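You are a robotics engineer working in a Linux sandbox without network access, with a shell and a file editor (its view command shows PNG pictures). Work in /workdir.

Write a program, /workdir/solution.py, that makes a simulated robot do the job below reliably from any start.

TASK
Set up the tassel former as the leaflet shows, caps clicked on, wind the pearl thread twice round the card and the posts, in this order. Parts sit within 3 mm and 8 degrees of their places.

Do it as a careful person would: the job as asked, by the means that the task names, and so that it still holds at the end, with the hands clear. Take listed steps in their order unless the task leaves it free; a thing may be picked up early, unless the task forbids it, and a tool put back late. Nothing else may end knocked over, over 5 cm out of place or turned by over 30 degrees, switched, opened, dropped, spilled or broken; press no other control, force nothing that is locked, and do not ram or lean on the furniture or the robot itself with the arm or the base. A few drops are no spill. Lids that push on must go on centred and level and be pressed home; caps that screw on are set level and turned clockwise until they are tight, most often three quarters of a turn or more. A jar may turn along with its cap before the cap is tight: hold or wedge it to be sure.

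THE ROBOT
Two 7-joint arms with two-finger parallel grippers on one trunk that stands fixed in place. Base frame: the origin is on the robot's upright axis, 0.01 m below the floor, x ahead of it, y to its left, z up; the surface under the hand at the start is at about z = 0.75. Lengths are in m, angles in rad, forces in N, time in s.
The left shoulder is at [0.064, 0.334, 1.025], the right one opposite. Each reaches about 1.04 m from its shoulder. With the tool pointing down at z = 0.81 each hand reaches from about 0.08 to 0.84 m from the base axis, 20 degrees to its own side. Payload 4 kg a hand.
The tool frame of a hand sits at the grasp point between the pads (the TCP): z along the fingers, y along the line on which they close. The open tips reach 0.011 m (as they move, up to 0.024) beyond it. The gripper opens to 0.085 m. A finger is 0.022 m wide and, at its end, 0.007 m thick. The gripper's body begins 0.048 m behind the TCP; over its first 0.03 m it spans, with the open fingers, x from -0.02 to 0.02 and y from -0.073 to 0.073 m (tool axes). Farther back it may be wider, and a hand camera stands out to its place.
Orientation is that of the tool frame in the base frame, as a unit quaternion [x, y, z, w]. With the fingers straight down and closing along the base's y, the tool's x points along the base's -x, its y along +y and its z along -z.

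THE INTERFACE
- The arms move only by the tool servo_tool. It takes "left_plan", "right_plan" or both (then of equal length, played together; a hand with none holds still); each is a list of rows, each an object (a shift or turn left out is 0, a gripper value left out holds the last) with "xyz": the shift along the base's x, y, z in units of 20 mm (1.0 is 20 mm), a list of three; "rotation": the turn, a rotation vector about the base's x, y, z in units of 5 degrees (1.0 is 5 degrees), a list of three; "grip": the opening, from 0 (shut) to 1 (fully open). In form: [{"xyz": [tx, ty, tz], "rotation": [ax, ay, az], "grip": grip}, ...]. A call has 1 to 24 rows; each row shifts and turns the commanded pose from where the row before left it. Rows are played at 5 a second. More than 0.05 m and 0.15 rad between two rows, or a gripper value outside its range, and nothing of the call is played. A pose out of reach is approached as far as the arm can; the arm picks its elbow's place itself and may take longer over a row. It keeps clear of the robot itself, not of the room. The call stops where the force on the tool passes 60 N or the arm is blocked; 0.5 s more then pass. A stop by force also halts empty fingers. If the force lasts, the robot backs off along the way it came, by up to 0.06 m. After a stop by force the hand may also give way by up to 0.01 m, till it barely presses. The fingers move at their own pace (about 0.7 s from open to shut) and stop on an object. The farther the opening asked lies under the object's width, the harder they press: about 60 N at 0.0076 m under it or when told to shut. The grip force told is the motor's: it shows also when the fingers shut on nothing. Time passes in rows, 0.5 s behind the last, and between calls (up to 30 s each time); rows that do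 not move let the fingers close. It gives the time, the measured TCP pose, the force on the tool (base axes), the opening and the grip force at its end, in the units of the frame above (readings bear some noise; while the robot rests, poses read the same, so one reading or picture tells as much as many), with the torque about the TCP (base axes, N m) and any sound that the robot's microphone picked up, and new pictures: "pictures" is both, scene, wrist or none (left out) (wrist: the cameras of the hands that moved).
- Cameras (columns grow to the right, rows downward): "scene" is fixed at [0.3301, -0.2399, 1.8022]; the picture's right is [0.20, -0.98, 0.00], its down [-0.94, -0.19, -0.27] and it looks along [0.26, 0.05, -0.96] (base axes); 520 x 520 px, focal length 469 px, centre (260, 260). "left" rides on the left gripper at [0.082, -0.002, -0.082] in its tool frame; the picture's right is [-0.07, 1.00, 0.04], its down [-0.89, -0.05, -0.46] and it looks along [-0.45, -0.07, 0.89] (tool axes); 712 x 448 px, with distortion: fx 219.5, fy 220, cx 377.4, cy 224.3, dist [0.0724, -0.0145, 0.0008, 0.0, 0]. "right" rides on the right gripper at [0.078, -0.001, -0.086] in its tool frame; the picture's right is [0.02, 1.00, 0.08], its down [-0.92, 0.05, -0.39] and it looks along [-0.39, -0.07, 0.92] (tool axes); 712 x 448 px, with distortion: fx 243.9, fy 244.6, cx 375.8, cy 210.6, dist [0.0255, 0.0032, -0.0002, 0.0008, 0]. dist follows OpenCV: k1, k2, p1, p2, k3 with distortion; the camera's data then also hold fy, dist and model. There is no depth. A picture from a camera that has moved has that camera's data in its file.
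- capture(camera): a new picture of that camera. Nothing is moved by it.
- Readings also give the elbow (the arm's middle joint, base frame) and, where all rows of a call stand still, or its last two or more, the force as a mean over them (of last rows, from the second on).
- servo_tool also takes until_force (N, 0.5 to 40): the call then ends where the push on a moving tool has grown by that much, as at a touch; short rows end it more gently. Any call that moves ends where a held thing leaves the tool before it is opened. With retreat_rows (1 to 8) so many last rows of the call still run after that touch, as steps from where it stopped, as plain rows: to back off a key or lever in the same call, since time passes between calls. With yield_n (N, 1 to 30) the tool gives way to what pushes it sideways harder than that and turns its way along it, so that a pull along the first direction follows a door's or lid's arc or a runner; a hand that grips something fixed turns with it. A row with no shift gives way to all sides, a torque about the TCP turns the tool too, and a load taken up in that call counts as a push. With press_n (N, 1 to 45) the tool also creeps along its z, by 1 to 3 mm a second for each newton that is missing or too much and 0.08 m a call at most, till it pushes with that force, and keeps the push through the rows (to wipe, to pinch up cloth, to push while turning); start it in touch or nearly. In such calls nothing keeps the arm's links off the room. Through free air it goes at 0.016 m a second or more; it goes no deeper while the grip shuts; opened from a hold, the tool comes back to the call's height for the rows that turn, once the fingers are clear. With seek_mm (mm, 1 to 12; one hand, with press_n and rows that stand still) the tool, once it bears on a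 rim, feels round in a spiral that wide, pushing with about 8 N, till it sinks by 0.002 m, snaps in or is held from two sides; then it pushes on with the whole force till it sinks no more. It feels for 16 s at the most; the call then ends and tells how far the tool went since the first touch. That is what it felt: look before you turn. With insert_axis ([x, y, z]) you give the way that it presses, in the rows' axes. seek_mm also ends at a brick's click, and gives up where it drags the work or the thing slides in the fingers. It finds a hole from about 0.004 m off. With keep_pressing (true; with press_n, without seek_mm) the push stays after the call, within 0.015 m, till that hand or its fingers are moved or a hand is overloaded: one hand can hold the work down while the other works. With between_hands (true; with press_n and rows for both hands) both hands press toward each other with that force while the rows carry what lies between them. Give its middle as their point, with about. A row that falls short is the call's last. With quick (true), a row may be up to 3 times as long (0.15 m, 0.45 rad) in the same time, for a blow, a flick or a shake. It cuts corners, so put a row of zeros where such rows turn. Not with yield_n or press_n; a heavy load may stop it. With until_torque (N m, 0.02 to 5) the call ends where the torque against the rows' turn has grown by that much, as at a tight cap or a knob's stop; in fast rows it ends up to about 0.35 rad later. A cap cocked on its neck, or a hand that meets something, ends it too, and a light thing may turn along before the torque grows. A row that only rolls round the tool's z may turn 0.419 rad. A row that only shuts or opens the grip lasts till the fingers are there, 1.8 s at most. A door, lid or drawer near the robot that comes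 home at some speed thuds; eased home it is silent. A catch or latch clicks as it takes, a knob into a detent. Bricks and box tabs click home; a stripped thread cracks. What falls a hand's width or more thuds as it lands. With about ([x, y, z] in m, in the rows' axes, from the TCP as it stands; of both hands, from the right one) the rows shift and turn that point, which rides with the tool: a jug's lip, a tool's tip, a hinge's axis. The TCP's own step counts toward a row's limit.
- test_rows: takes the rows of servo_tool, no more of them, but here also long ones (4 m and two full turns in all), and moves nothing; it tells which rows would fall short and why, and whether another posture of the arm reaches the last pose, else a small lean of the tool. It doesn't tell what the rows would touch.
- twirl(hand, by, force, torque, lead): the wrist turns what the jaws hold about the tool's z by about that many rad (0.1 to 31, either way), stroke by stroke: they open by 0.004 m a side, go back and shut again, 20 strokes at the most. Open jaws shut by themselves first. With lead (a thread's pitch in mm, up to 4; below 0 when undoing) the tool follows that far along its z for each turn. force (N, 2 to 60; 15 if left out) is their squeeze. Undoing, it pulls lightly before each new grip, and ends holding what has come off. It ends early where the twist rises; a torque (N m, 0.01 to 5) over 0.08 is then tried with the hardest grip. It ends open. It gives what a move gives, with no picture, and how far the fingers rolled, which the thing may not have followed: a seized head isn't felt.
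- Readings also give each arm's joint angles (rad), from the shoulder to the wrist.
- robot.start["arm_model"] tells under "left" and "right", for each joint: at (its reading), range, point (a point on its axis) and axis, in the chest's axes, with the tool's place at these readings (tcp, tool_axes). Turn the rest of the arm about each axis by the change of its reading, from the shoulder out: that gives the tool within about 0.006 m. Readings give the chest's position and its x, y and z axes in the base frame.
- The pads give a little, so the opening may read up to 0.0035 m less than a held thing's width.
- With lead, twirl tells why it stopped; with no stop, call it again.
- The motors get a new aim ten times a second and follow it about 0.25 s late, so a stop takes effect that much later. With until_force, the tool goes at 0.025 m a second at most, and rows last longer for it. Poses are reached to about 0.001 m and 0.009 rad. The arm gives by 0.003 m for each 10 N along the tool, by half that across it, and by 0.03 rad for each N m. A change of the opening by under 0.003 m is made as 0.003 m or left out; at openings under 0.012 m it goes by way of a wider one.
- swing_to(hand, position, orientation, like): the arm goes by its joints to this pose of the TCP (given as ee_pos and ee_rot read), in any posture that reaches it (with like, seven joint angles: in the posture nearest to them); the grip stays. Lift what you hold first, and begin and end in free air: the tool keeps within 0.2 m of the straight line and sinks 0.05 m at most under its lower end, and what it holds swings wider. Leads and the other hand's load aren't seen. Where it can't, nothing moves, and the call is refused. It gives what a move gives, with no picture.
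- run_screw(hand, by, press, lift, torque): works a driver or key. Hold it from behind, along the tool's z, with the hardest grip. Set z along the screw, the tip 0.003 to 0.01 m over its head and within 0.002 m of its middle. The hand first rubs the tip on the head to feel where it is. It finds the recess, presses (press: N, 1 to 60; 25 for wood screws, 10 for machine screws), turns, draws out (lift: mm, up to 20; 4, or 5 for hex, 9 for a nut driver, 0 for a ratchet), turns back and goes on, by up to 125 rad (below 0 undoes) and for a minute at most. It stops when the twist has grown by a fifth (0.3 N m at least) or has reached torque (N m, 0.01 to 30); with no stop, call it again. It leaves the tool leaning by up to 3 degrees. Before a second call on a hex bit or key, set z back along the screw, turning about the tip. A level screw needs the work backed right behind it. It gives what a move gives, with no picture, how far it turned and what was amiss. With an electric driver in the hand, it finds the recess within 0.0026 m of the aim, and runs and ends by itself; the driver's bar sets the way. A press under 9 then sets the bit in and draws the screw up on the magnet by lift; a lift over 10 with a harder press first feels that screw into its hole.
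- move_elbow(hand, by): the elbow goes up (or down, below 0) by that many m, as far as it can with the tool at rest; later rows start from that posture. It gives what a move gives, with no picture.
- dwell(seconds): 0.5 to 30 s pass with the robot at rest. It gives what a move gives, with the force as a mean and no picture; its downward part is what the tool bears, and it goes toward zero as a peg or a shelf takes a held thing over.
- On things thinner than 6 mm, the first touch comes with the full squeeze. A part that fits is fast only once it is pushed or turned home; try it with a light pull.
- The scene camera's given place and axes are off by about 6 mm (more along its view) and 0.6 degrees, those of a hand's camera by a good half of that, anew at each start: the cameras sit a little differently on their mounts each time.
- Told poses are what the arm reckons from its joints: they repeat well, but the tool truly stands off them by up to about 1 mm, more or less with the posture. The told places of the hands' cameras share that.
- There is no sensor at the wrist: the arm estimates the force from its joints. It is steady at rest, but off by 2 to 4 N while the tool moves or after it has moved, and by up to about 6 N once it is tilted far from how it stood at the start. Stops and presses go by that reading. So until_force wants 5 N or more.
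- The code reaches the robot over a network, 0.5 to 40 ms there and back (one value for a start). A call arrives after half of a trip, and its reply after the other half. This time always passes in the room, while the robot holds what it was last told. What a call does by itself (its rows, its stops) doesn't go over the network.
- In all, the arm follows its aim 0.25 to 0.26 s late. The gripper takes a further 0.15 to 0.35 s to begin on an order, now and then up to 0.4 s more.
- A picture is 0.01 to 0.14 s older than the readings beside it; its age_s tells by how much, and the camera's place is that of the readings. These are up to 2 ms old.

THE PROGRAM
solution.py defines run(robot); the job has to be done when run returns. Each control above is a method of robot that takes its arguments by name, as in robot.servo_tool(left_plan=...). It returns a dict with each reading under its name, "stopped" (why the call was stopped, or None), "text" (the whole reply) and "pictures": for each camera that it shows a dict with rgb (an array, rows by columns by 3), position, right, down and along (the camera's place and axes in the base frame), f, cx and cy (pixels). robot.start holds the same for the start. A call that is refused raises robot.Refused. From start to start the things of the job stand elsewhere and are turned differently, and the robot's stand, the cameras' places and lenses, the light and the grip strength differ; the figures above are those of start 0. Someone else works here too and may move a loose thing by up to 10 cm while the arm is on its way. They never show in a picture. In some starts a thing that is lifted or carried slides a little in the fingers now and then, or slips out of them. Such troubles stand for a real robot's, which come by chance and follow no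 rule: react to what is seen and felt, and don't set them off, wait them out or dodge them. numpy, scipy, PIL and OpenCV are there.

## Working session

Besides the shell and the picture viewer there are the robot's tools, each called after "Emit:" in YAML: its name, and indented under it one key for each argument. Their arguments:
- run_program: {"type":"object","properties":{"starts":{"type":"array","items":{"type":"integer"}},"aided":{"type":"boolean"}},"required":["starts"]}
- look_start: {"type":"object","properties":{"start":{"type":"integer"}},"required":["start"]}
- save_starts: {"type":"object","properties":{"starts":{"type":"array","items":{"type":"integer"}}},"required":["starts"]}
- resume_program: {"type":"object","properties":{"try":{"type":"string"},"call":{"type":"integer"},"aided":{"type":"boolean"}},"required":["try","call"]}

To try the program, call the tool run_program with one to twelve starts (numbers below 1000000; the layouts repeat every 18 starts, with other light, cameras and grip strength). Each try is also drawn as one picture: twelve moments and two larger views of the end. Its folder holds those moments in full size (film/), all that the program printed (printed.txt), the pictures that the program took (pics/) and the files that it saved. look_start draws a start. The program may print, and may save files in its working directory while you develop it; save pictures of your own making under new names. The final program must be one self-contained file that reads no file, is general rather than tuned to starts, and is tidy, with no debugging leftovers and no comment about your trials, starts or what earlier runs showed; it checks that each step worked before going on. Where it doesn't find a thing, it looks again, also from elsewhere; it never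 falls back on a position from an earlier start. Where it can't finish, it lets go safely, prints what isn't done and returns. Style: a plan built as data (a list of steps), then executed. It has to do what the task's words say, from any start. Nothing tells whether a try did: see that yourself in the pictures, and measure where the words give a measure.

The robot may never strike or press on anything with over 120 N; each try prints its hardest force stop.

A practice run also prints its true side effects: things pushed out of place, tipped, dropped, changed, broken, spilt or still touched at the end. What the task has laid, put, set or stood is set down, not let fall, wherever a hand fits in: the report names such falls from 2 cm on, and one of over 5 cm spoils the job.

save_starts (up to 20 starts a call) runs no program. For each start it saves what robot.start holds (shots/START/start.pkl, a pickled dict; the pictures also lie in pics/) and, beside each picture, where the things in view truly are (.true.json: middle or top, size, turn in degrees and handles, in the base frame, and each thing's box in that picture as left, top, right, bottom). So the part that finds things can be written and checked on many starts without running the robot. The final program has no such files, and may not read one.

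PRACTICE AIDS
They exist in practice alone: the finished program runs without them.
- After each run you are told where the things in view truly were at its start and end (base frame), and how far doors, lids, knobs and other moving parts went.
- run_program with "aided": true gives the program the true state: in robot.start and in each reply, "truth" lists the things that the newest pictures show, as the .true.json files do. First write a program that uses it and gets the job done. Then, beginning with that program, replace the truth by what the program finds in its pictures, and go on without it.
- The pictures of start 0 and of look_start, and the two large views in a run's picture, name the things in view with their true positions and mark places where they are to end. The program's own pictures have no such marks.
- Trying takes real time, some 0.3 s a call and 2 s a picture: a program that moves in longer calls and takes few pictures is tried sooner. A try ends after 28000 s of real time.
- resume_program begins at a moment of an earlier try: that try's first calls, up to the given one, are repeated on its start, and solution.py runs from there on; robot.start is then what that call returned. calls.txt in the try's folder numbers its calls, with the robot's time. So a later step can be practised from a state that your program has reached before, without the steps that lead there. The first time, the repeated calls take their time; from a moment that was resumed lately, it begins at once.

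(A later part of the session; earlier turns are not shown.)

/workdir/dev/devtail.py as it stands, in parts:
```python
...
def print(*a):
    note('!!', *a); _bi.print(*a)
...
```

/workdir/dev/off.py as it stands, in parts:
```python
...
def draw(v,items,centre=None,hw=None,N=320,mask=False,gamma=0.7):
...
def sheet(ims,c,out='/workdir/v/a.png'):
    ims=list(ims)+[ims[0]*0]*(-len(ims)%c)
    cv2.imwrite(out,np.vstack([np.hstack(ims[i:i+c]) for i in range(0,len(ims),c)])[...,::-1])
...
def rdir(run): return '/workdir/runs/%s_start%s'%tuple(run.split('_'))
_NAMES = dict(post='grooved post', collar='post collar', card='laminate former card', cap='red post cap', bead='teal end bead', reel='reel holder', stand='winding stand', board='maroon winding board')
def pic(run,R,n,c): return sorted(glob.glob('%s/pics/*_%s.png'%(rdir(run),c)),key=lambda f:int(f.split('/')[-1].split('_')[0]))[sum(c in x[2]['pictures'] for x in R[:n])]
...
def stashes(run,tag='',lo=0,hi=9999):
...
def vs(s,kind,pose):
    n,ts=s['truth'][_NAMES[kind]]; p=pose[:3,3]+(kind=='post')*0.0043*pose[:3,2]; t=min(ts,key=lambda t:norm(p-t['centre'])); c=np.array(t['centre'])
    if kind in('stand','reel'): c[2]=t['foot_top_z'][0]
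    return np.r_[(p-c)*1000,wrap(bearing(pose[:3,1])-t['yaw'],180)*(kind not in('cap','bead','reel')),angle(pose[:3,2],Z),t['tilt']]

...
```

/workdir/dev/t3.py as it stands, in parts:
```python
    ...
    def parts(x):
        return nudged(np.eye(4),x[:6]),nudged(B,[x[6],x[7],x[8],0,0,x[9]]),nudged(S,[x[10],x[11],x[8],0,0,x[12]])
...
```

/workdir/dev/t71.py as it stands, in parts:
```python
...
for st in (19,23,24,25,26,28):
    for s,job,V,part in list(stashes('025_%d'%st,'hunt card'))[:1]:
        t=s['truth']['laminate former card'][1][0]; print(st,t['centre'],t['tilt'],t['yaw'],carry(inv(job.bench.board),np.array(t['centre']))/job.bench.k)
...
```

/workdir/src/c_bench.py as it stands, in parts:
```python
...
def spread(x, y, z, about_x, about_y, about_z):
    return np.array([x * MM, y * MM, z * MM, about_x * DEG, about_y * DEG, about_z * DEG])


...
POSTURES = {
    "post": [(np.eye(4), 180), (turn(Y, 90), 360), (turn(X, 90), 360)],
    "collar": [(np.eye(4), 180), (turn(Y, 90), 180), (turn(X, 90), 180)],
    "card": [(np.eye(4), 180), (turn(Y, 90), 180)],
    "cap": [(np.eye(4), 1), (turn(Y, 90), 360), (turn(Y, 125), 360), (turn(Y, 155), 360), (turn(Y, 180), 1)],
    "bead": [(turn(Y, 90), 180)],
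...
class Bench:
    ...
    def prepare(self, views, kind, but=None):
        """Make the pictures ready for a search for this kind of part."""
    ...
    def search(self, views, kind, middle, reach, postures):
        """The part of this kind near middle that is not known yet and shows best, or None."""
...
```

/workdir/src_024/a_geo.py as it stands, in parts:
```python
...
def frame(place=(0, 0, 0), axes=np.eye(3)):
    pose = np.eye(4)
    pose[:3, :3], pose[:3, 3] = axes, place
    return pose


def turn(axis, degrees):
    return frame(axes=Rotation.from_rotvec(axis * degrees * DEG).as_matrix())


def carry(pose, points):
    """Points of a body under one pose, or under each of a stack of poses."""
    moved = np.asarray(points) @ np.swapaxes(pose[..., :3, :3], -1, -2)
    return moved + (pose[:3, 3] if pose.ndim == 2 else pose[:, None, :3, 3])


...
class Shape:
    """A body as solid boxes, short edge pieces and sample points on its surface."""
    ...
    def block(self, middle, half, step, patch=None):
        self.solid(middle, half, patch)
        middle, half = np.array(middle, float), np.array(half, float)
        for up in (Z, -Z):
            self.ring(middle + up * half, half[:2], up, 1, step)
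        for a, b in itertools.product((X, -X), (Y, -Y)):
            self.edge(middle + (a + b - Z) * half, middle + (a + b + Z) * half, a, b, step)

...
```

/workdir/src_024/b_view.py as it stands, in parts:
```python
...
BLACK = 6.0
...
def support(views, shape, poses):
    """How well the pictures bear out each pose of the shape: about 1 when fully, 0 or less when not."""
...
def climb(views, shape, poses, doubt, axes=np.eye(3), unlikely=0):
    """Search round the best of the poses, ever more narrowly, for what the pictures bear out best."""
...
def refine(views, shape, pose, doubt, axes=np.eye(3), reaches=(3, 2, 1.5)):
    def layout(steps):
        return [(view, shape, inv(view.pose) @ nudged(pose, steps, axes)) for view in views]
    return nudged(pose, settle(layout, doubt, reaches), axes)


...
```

View /workdir/v/a.png

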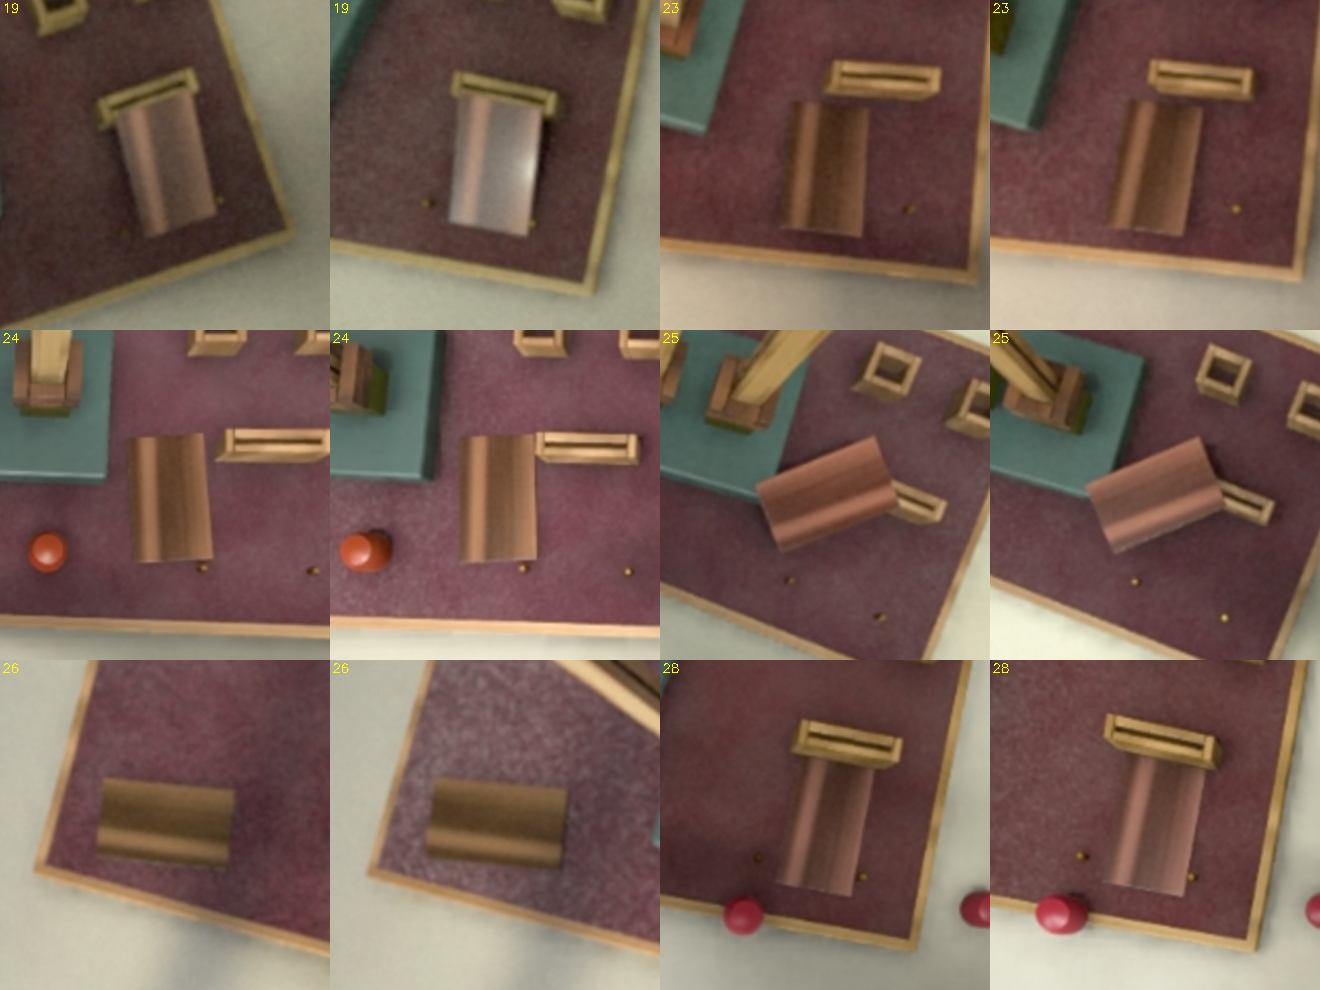

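```bash
cd /workdir; sed -n '1,/^class Shape/p' src/a_geo.py | grep -v '^$'; sed -n '/^class View/,/^def outline/p' src/b_view.py | grep -v '^$'; sed -n '/^def support/,/^def climb/p' src/b_view.py
```

```text
"""Set up the tassel former and wind the pearl thread twice round it.
The right hand builds, the left hand watches from the side and fetches what lies
out of the right hand's reach. Things are found by fitting models of them to the
hand cameras' pictures. Poses are 4x4 matrices; models are given in millimetres.
"""
import contextlib
import copy
import itertools
from typing import Callable, NamedTuple
import cv2
import numpy as np
from scipy import ndimage, signal
from scipy.spatial.transform import Rotation
X, Y, Z = np.eye(3)
MM = 0.001
WORK_HEIGHT = 0.75
DEG = np.pi / 180
CORNERS = np.array(list(itertools.product((-1.0, 1.0), repeat=3)))
inv, norm = np.linalg.inv, np.linalg.norm
# ---------------------------------------------------------------- geometry
def frame(place=(0, 0, 0), axes=np.eye(3)):
    pose = np.eye(4)
    pose[:3, :3], pose[:3, 3] = axes, place
    return pose
def turn(axis, degrees):
    return frame(axes=Rotation.from_rotvec(axis * degrees * DEG).as_matrix())
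def carry(pose, points):
    """Points of a body under one pose, or under each of a stack of poses."""
    moved = np.asarray(points) @ np.swapaxes(pose[..., :3, :3], -1, -2)
    return moved + (pose[:3, 3] if pose.ndim == 2 else pose[:, None, :3, 3])
def nudged(pose, steps, axes=np.eye(3)):
    """The pose after a shift and a turn about its own origin, both along the given axes."""
    steps = np.asarray(steps, float)
    out = np.broadcast_to(pose, steps.shape[:-1] + (4, 4)).copy()
    out[..., :3, :3] = Rotation.from_rotvec(steps[..., 3:] @ axes.T).as_matrix() @ pose[..., :3, :3]
    out[..., :3, 3] += steps[..., :3] @ axes.T
    return out
def lattice(*ranges):
    return np.stack(np.meshgrid(*ranges, indexing="ij"), -1).reshape(-1, len(ranges)).astype(float)
def span(reach, step):
    count = int(round(reach / step))
    return np.arange(-count, count + 1) * step
def first(items):
    return items[0]
def unit(vectors):
    return vectors / np.maximum(norm(vectors, axis=-1, keepdims=True), 1e-12)
def wrap(degrees, period=360):
    return (degrees + period / 2) % period - period / 2
def bearing(vector):
    return np.arctan2(vector[..., 1], vector[..., 0]) / DEG
def ray_length(origin, rays, half):
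    """How far along each ray a box about the origin of coordinates begins (inf: missed)."""
    slope = 1 / np.where(np.abs(rays) < 1e-9, 1e-9, rays)
    middle, extent = -origin * slope, half * np.abs(slope)
    near, far = (middle - extent).max(-1), (middle + extent).min(-1)
    return np.where((near < far) & (far > 0), near, np.inf)
def in_sight(eye, points, boxes):
    """The share of the points that none of the boxes hides from the eye."""
    return np.all([ray_length((eye - pose[:3, 3]) @ pose[:3, :3], (points - eye) @ pose[:3, :3], half) > 1
                   for pose, half in boxes], 0).mean()
def clearance(poses, carried, boxes):
    """For each pose of a body made of the carried boxes, its gap to the nearest of the other boxes."""
    moved = np.concatenate([poses @ local for local, _ in carried])
    halves = np.repeat([half for _, half in carried], len(poses), 0)
    least = np.full(len(moved), 0.1)
    for pose, half in boxes:
        local = inv(pose) @ moved
        near = norm(np.maximum(np.abs(local[:, :3, 3]) - half, 0), axis=1) - norm(halves, axis=1) < least
        own = np.swapaxes(local[near, :3, :3], 1, 2)
        crossed = np.cross(own[:, :, None], np.eye(3)).reshape(-1, 9, 3)
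        axes = unit(np.concatenate([own, own * 0 + np.eye(3), crossed + 1e-9], 1))
        gaps = (np.abs(axes @ local[near, :3, 3:]) - np.abs(axes) @ half[:, None]
                - np.abs(axes @ local[near, :3, :3]) @ halves[near, :, None])
        least[near] = np.minimum(least[near], gaps.max((1, 2)))
    return least.reshape(len(carried), -1).min(0)
# ---------------------------------------------------------------- models
class Shape:
class View:
    """One picture, with the robot's parts that may show in it."""
    def __init__(self, camera, picture, robot_boxes=(), tool=None, gap=None):
        self.camera, self.robot_boxes, self.tool, self.gap = camera, list(robot_boxes), tool, gap
        axes = np.array([picture["right"], picture["down"], picture["along"]], float).T
        self.told = frame(picture["position"], Rotation.from_matrix(axes).as_matrix())
        self.rgb = cv2.GaussianBlur(picture["rgb"].astype(np.float32), (0, 0), 0.6) + BLACK
        self.tone = np.log(self.rgb) @ TONE
        self.grain = grain(self.tone)
        self.depth, self.match = self.cover([]), np.zeros(self.rgb.shape[:2], np.float32)
    @property
    def pose(self):
        return self.told @ self.camera.mount
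    def cover(self, boxes, margin=0.0004):
        """The depth of the nearest of these boxes at every second pixel (inf where there is none)."""
        rays = self.camera.rays[::2, ::2]
        depth = np.full(rays.shape[:2], np.inf, np.float32)
        for pose, half in boxes:
            local = inv(self.pose) @ pose
            corners = carry(local, CORNERS * (half + margin))
            origin = -local[:3, 3] @ local[:3, :3]
            if corners[:, 2].max() < 0.02 or (np.abs(origin) < half + margin).all():
                continue
            pixels = self.camera.project(corners)[0] / 2
            slack = 3 + 0.1 * np.ptp(pixels) if corners[:, 2].min() > 0.02 else 1000
            (u0, v0), (u1, v1) = np.maximum([pixels.min(0) - slack, pixels.max(0) + slack], 0).astype(int)
            window = depth[v0:v1, u0:u1]
            window[:] = np.minimum(window, ray_length(origin, rays[v0:v1, u0:u1] @ local[:3, :3], half + margin))
        return depth
    def region(self, boxes):
        """The pixels in which these boxes would show."""
        covered = np.isfinite(self.cover(boxes, 0.0015)).repeat(2, 0).repeat(2, 1)
        return covered[:self.rgb.shape[0], :self.rgb.shape[1]]
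    def likeness(self, colour, felt=None):
        """How much each pixel looks like the colour, from -1 to 1."""
        bright, red, warm = np.moveaxis(self.tone - self.camera.white, -1, 0)
        felt_red, felt_warm = self.camera.felt
        def unlike_felt():
            """Glossy wood may look just like the felt, so in front of the felt that tells nothing."""
            tint = warm - red * felt_warm / felt_red
            around = cv2.medianBlur(np.uint8(np.clip(tint, 0, 0.11) * 2000), 101) / 2000
            gloss = np.clip((excess(bright, felt & (bright < -0.5)) - 0.2) / 0.2, -0.2, 0.7)
            dull = np.minimum(0.5, (-bright - 0.4) / 0.15)
            return np.maximum((tint - 1.3 * around - 0.055) / (0.045 + 0.4 * around), np.where(felt, gloss, dull))
        tests = {
            "felt": lambda: [(-bright - 0.55) / 0.15, (np.abs(red) - 0.08) / 0.05],
            "wood": lambda: [unlike_felt(), (red + 0.3 * warm - 0.13) / 0.06, (felt_red + 0.4 - red) / 0.1],
            "red": lambda: [(red - felt_red - 0.33) / 0.15],
            "green": lambda: [(-red - 0.12) / 0.08],
            "teal": lambda: [(-red - warm - 0.45) / 0.12, (-red - 0.2) / 0.1],
        }[colour]()
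        return np.clip(np.min(tests, 0), -1, 1).astype(np.float32)
    def expect(self, colour, blockers=(), lookalikes=(), felt=()):
        """Get ready to look for a thing of this colour among other things that are known."""
        self.depth = self.cover(self.robot_boxes + list(blockers))
        if colour:
            self.match = self.likeness(colour, self.region(felt) & ~self.region(self.robot_boxes))
            self.match[self.region(lookalikes) & (self.match > 0)] = 0
    def sight(self, points):
        """Pixels of points in the camera's frame, and whether they can be seen."""
        pixels, inside = self.camera.project(points)
        return pixels, inside & (points[..., 2] < sample(self.depth, pixels / 2, cv2.INTER_NEAREST) + 0.003)
    def read(self, image, points):
        """An image's values at points in the room, and whether the points can be seen."""
        pixels, seen = self.sight(carry(inv(self.pose), points))
        return sample(image, pixels), seen
    def ground(self, pixels, height):
        """Where the pixels' rays meet a level plane."""
        rays = sample(self.camera.rays, np.asarray(pixels)) @ self.pose[:3, :3].T
        return self.pose[:3, 3] + rays * (height - self.pose[2, 3]) / np.minimum(rays[..., 2:], -1e-3)
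def unhidden(shape, eyes, points):
    """Which of a shape's points its own boxes leave in sight, for each place of the eye."""
    free = np.ones((len(eyes), len(points)), bool)
    for local, half in shape.boxes if len(shape.boxes) > 1 else ():
        free &= ray_length((eyes - local[:3, 3])[:, None], points - eyes[:, None], half - 0.0002) > 1
    return free
def outline(view, shape, poses):
def support(views, shape, poses):
    """How well the pictures bear out each pose of the shape: about 1 when fully, 0 or less when not."""
    total, weights = np.zeros(len(poses)), np.full(len(poses), 0.2)
    for view in views:
        local = inv(view.pose) @ poses
        if not view.camera.project(carry(local, shape.skin[::9]))[1].any():
            continue
        eyes = inv(local)[:, :3, 3]
        area = np.maximum(np.einsum("nsk,sk->ns", unit(eyes[:, None] - shape.skin), shape.area), 0)
        area *= unhidden(shape, eyes, shape.skin + 0.0005 * unit(shape.area))
        pixels, seen = view.sight(carry(local, shape.skin))
        share = area * seen / (area.sum(1, keepdims=True) + 1e-9)
        shown = share.sum(1)
        evidence = 0.25 * (share * sample(view.match, pixels)).sum(1)
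        pixels, normals, length = outline(view, shape, local)
        use = length > 0
        along = pixels[use][:, :1] + np.array([[0.2], [0.5], [0.8]]) * np.diff(pixels[use], axis=1)
        across = normals[use][:, None]
        step = norm((sample(view.tone, along + across) - sample(view.tone, along - across)).mean(1) * CONTRAST, axis=1)
        border = (sample(view.match, along + 2 * across) - sample(view.match, along - 2 * across)).mean(1)
        merit = np.zeros(length.shape)
        x, y = normals[use].T
        aligned = (sample(view.grain, along).mean(1) * np.c_[x * x - y * y, 2 * x * y]).sum(1)
        merit[use] = 0.5 * step / (step + 0.3) + 0.15 * np.abs(border) + 0.8 * aligned - 0.44
        evidence += shown * (merit * length).sum(1) / (length.sum(1) + 1)
        for points, face in shape.hollows:
            pixels, seen = view.sight(carry(local, points))
            bright = sample(view.tone, pixels)[..., 0]
            facing = np.clip(unit(eyes - points[0]) @ face / 0.2 - 1, 0, 1) * seen.all(1)
            darkness = np.clip(bright[:, 1:].min(1) - bright[:, 0] - 0.1, -0.15, 0.3)
            evidence += facing * darkness / np.sqrt(len(shape.hollows))
        sharpness = min(1.0, view.camera.focal[0] * MM / norm(eyes, axis=1).mean() / 1.5)
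        worth = sharpness * np.sqrt(np.minimum(4 * area.sum(1) / norm(shape.area, axis=1).sum(), 1))
        total += worth * evidence
        weights += worth * np.sqrt(shown)
    return total / weights.mean()


def climb(views, shape, poses, doubt, axes=np.eye(3), unlikely=0):
```

```bash
cd /workdir/dev; cat > t72.py <<'E'
from off import *
ims=[]
for st in (19,23,24,25,26,28):
  for tag in ('hunt card','inspect card'):
    for i,(s,job,V,part) in enumerate(stashes('025_%d'%st,tag)):
        t=s['truth']['laminate former card'][1][0]; b=job.bench
        if t['tilt']<30 or i>2: continue
        if part in b.parts: b.parts.remove(part)
        sh=b.shapes['card']; b.prepare(V,'card')
        P=np.array([frame(t['centre'])@turn(Z,t['yaw']-90)@turn(Y,k*t['tilt']) for k in (1,-1)]); d=spread(1,1,1,1,1,1)
        p=refine(V,sh,climb(V,sh,P,d),d)
        o=b.search(V,'card',s['more'].get('middle',np.array(t['centre'])),s['more'].get('reach',.14),POSTURES['card'])
        print(st,tag,s['n'],'true',support(V,sh,p[None]),vs(s,'card',p),'search',b.last[:6],o and vs(s,'card',o.pose))
        if st in(19,28) and len(ims)<12:
            v=V[0]; ims.append(draw(v,[],np.array(t['centre']),0.1,N=250)); v=copy.copy(v); v.rgb=np.repeat((v.match[...,None]+1)*127,3,2)+BLACK; ims.append(draw(v,[],np.array(t['centre']),0.1,N=250,gamma=1))
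for st in (24,25):
  for s,job,V,part in list(stashes('025_%d'%st,'inspect card'))[:1]:
    b=job.bench
    for y in (-135,-199):
      pin=Shape(b.scale,None); pin.block((-80,y,4),(2,2,4),4)
      ims+=[draw(v,[(pin,b.board)],carry(b.board,np.array([-80,y,4])*b.k),0.02,N=250) for v in V[:3]]
sheet(ims,6)
E
python3 t72.py; grep -n "HOLDER" ../src/a_geo.py
```

```text
19 hunt card 179 true [0.59] [  1.49  -0.28   1.06   0.08 101.8  103.  ] search [np.float64(0.2), np.float64(0.16), np.float64(0.05), np.float64(0.12), np.float64(0.11), np.float64(0.0)] None
19 hunt card 195 true [0.56] [  1.4    0.04   1.26   0.17 101.61 103.  ] search [np.float64(0.35), np.float64(0.56), np.float64(0.14), np.float64(0.29), np.float64(0.13), np.float64(0.12)] [  1.42   0.02   1.24   0.13  78.83 103.  ]
19 inspect card 202 true [0.63] [ -0.87  -0.15   0.13   0.17 103.34 103.  ] search [np.float64(0.63), np.float64(0.09), np.float64(-0.01), np.float64(0.05), np.float64(-0.05), np.float64(-0.05)] [ -0.87  -0.15   0.13   0.17  76.62 103.  ]
19 inspect card 216 true [0.6] [-0.88  0.22  0.32  0.07 89.79 90.  ] search [np.float64(0.03), np.float64(0.17), np.float64(-0.06), np.float64(-0.05), np.float64(-0.07), np.float64(-0.08)] None
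23 hunt card 159 true [0.79] [-0.74  0.48 -1.01 -0.16 84.05 84.  ] search [np.float64(0.79), np.float64(0.57), np.float64(0.16), np.float64(0.1), np.float64(0.04), np.float64(-0.01)] [-0.77  0.54 -1.58 -0.2  95.13 84.  ]
23 inspect card 166 true [0.77] [-0.53  0.23 -1.14 -0.21 84.16 84.  ] search [np.float64(0.2), np.float64(0.15), np.float64(0.05), np.float64(0.04), np.float64(-0.03), np.float64(-0.03)] None
23 inspect card 179 true [0.79] [-0.46  0.25 -0.64 -0.29 84.2  84.  ] search [np.float64(0.79), np.float64(0.11), np.float64(0.15), np.float64(0.2), np.float64(0.0), np.float64(0.0)] [-0.47  0.28 -0.67 -0.29 95.69 84.  ]
24 hunt card 169 true [0.84] [-1.69 -1.55 -0.16  0.17 89.87 90.  ] search [np.float64(0.84), np.float64(0.22), np.float64(0.07), np.float64(0.19), np.float64(0.06), np.float64(0.03)] [-1.69 -1.54 -0.18  0.15 90.07 90.  ]
24 inspect card 176 true [0.85] [-1.36 -1.4  -0.22  0.19 90.08 90.  ] search [np.float64(0.31), np.float64(0.01), np.float64(0.18), np.float64(-0.02), np.float64(-0.06), np.float64(-0.13)] [-13.87  -2.1   -0.29   0.24  90.06  90.  ]
24 inspect card 189 true [0.92] [-1.3  -1.19 -0.57 -0.17 89.66 90.  ] search [np.float64(0.92), np.float64(0.62), np.float64(-0.1), np.float64(-0.11), np.float64(-0.13), np.float64(-0.16)] [-1.3  -1.22 -0.53 -0.26 90.19 90.  ]
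25 hunt card 190 true [0.7] [ 0.1  -0.53 -0.54  0.29 87.58 87.  ] search [np.float64(0.71), np.float64(0.29), np.float64(0.35), np.float64(0.16), np.float64(0.02), np.float64(-0.01)] [ 0.13 -0.57 -0.65  0.44 92.14 87.  ]
25 inspect card 196 true [0.83] [-0.03 -0.48 -0.21  0.22 87.22 87.  ] search [np.float64(0.83), np.float64(0.55), np.float64(0.02), np.float64(0.01), np.float64(-0.04), np.float64(-0.04)] [-0.04 -0.5  -0.25  0.27 92.8  87.  ]
25 inspect card 208 true [0.55] [-0.3  -1.14  3.17  0.1  89.91 90.  ] search [np.float64(0.22), np.float64(0.8), np.float64(0.09), np.float64(0.12), np.float64(0.11), np.float64(-0.0)] [ 0.87 -0.51 -0.83 -0.01 90.25 90.  ]
26 hunt card 177 true [0.85] [ 1.22  0.32 -0.96 -0.35 89.46 90.  ] search [np.float64(0.84), np.float64(0.6), np.float64(0.13), np.float64(-0.03), np.float64(-0.05), np.float64(-0.05)] [ 1.16  0.44 -1.1  -0.54 90.54 90.  ]
26 inspect card 183 true [0.83] [ 0.95 -0.15 -0.4  -0.28 89.75 90.  ] search [np.float64(0.83), np.float64(0.32), np.float64(0.05), np.float64(-0.05), np.float64(-0.08), np.float64(-0.17)] [ 0.95 -0.16 -0.41 -0.29 90.21 90.  ]
26 inspect card 194 true [0.85] [ 0.17  0.45 -0.63  0.19 89.65 90.  ] search [np.float64(0.85), np.float64(0.03), np.float64(0.15), np.float64(-0.03), np.float64(-0.05), np.float64(-0.11)] [ 0.2   0.42 -0.62  0.24 90.36 90.  ]
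28 hunt card 173 true [0.73] [-0.36  0.3  -0.51 -0.2  90.37 90.  ] search [np.float64(0.37), np.float64(0.21), np.float64(0.23), np.float64(0.23), np.float64(0.13), np.float64(0.11)] [15.02 -0.74  6.65  0.03 77.61 90.  ]
28 inspect card 180 true [0.61] [-0.13  0.31 -0.39 -0.17 89.89 90.  ] search [np.float64(0.23), np.float64(0.18), np.float64(-0.07), np.float64(-0.09), np.float64(-0.11), np.float64(-0.13)] None
179:POST_HOLDERS = ((70, -134.7), (70, -199.4))
180:CARD_HOLDER = (-3, -168)
192:    for x, y in POST_HOLDERS:
194:    board.solid((*CARD_HOLDER, 9), (6.5, 29.5, 9))
```

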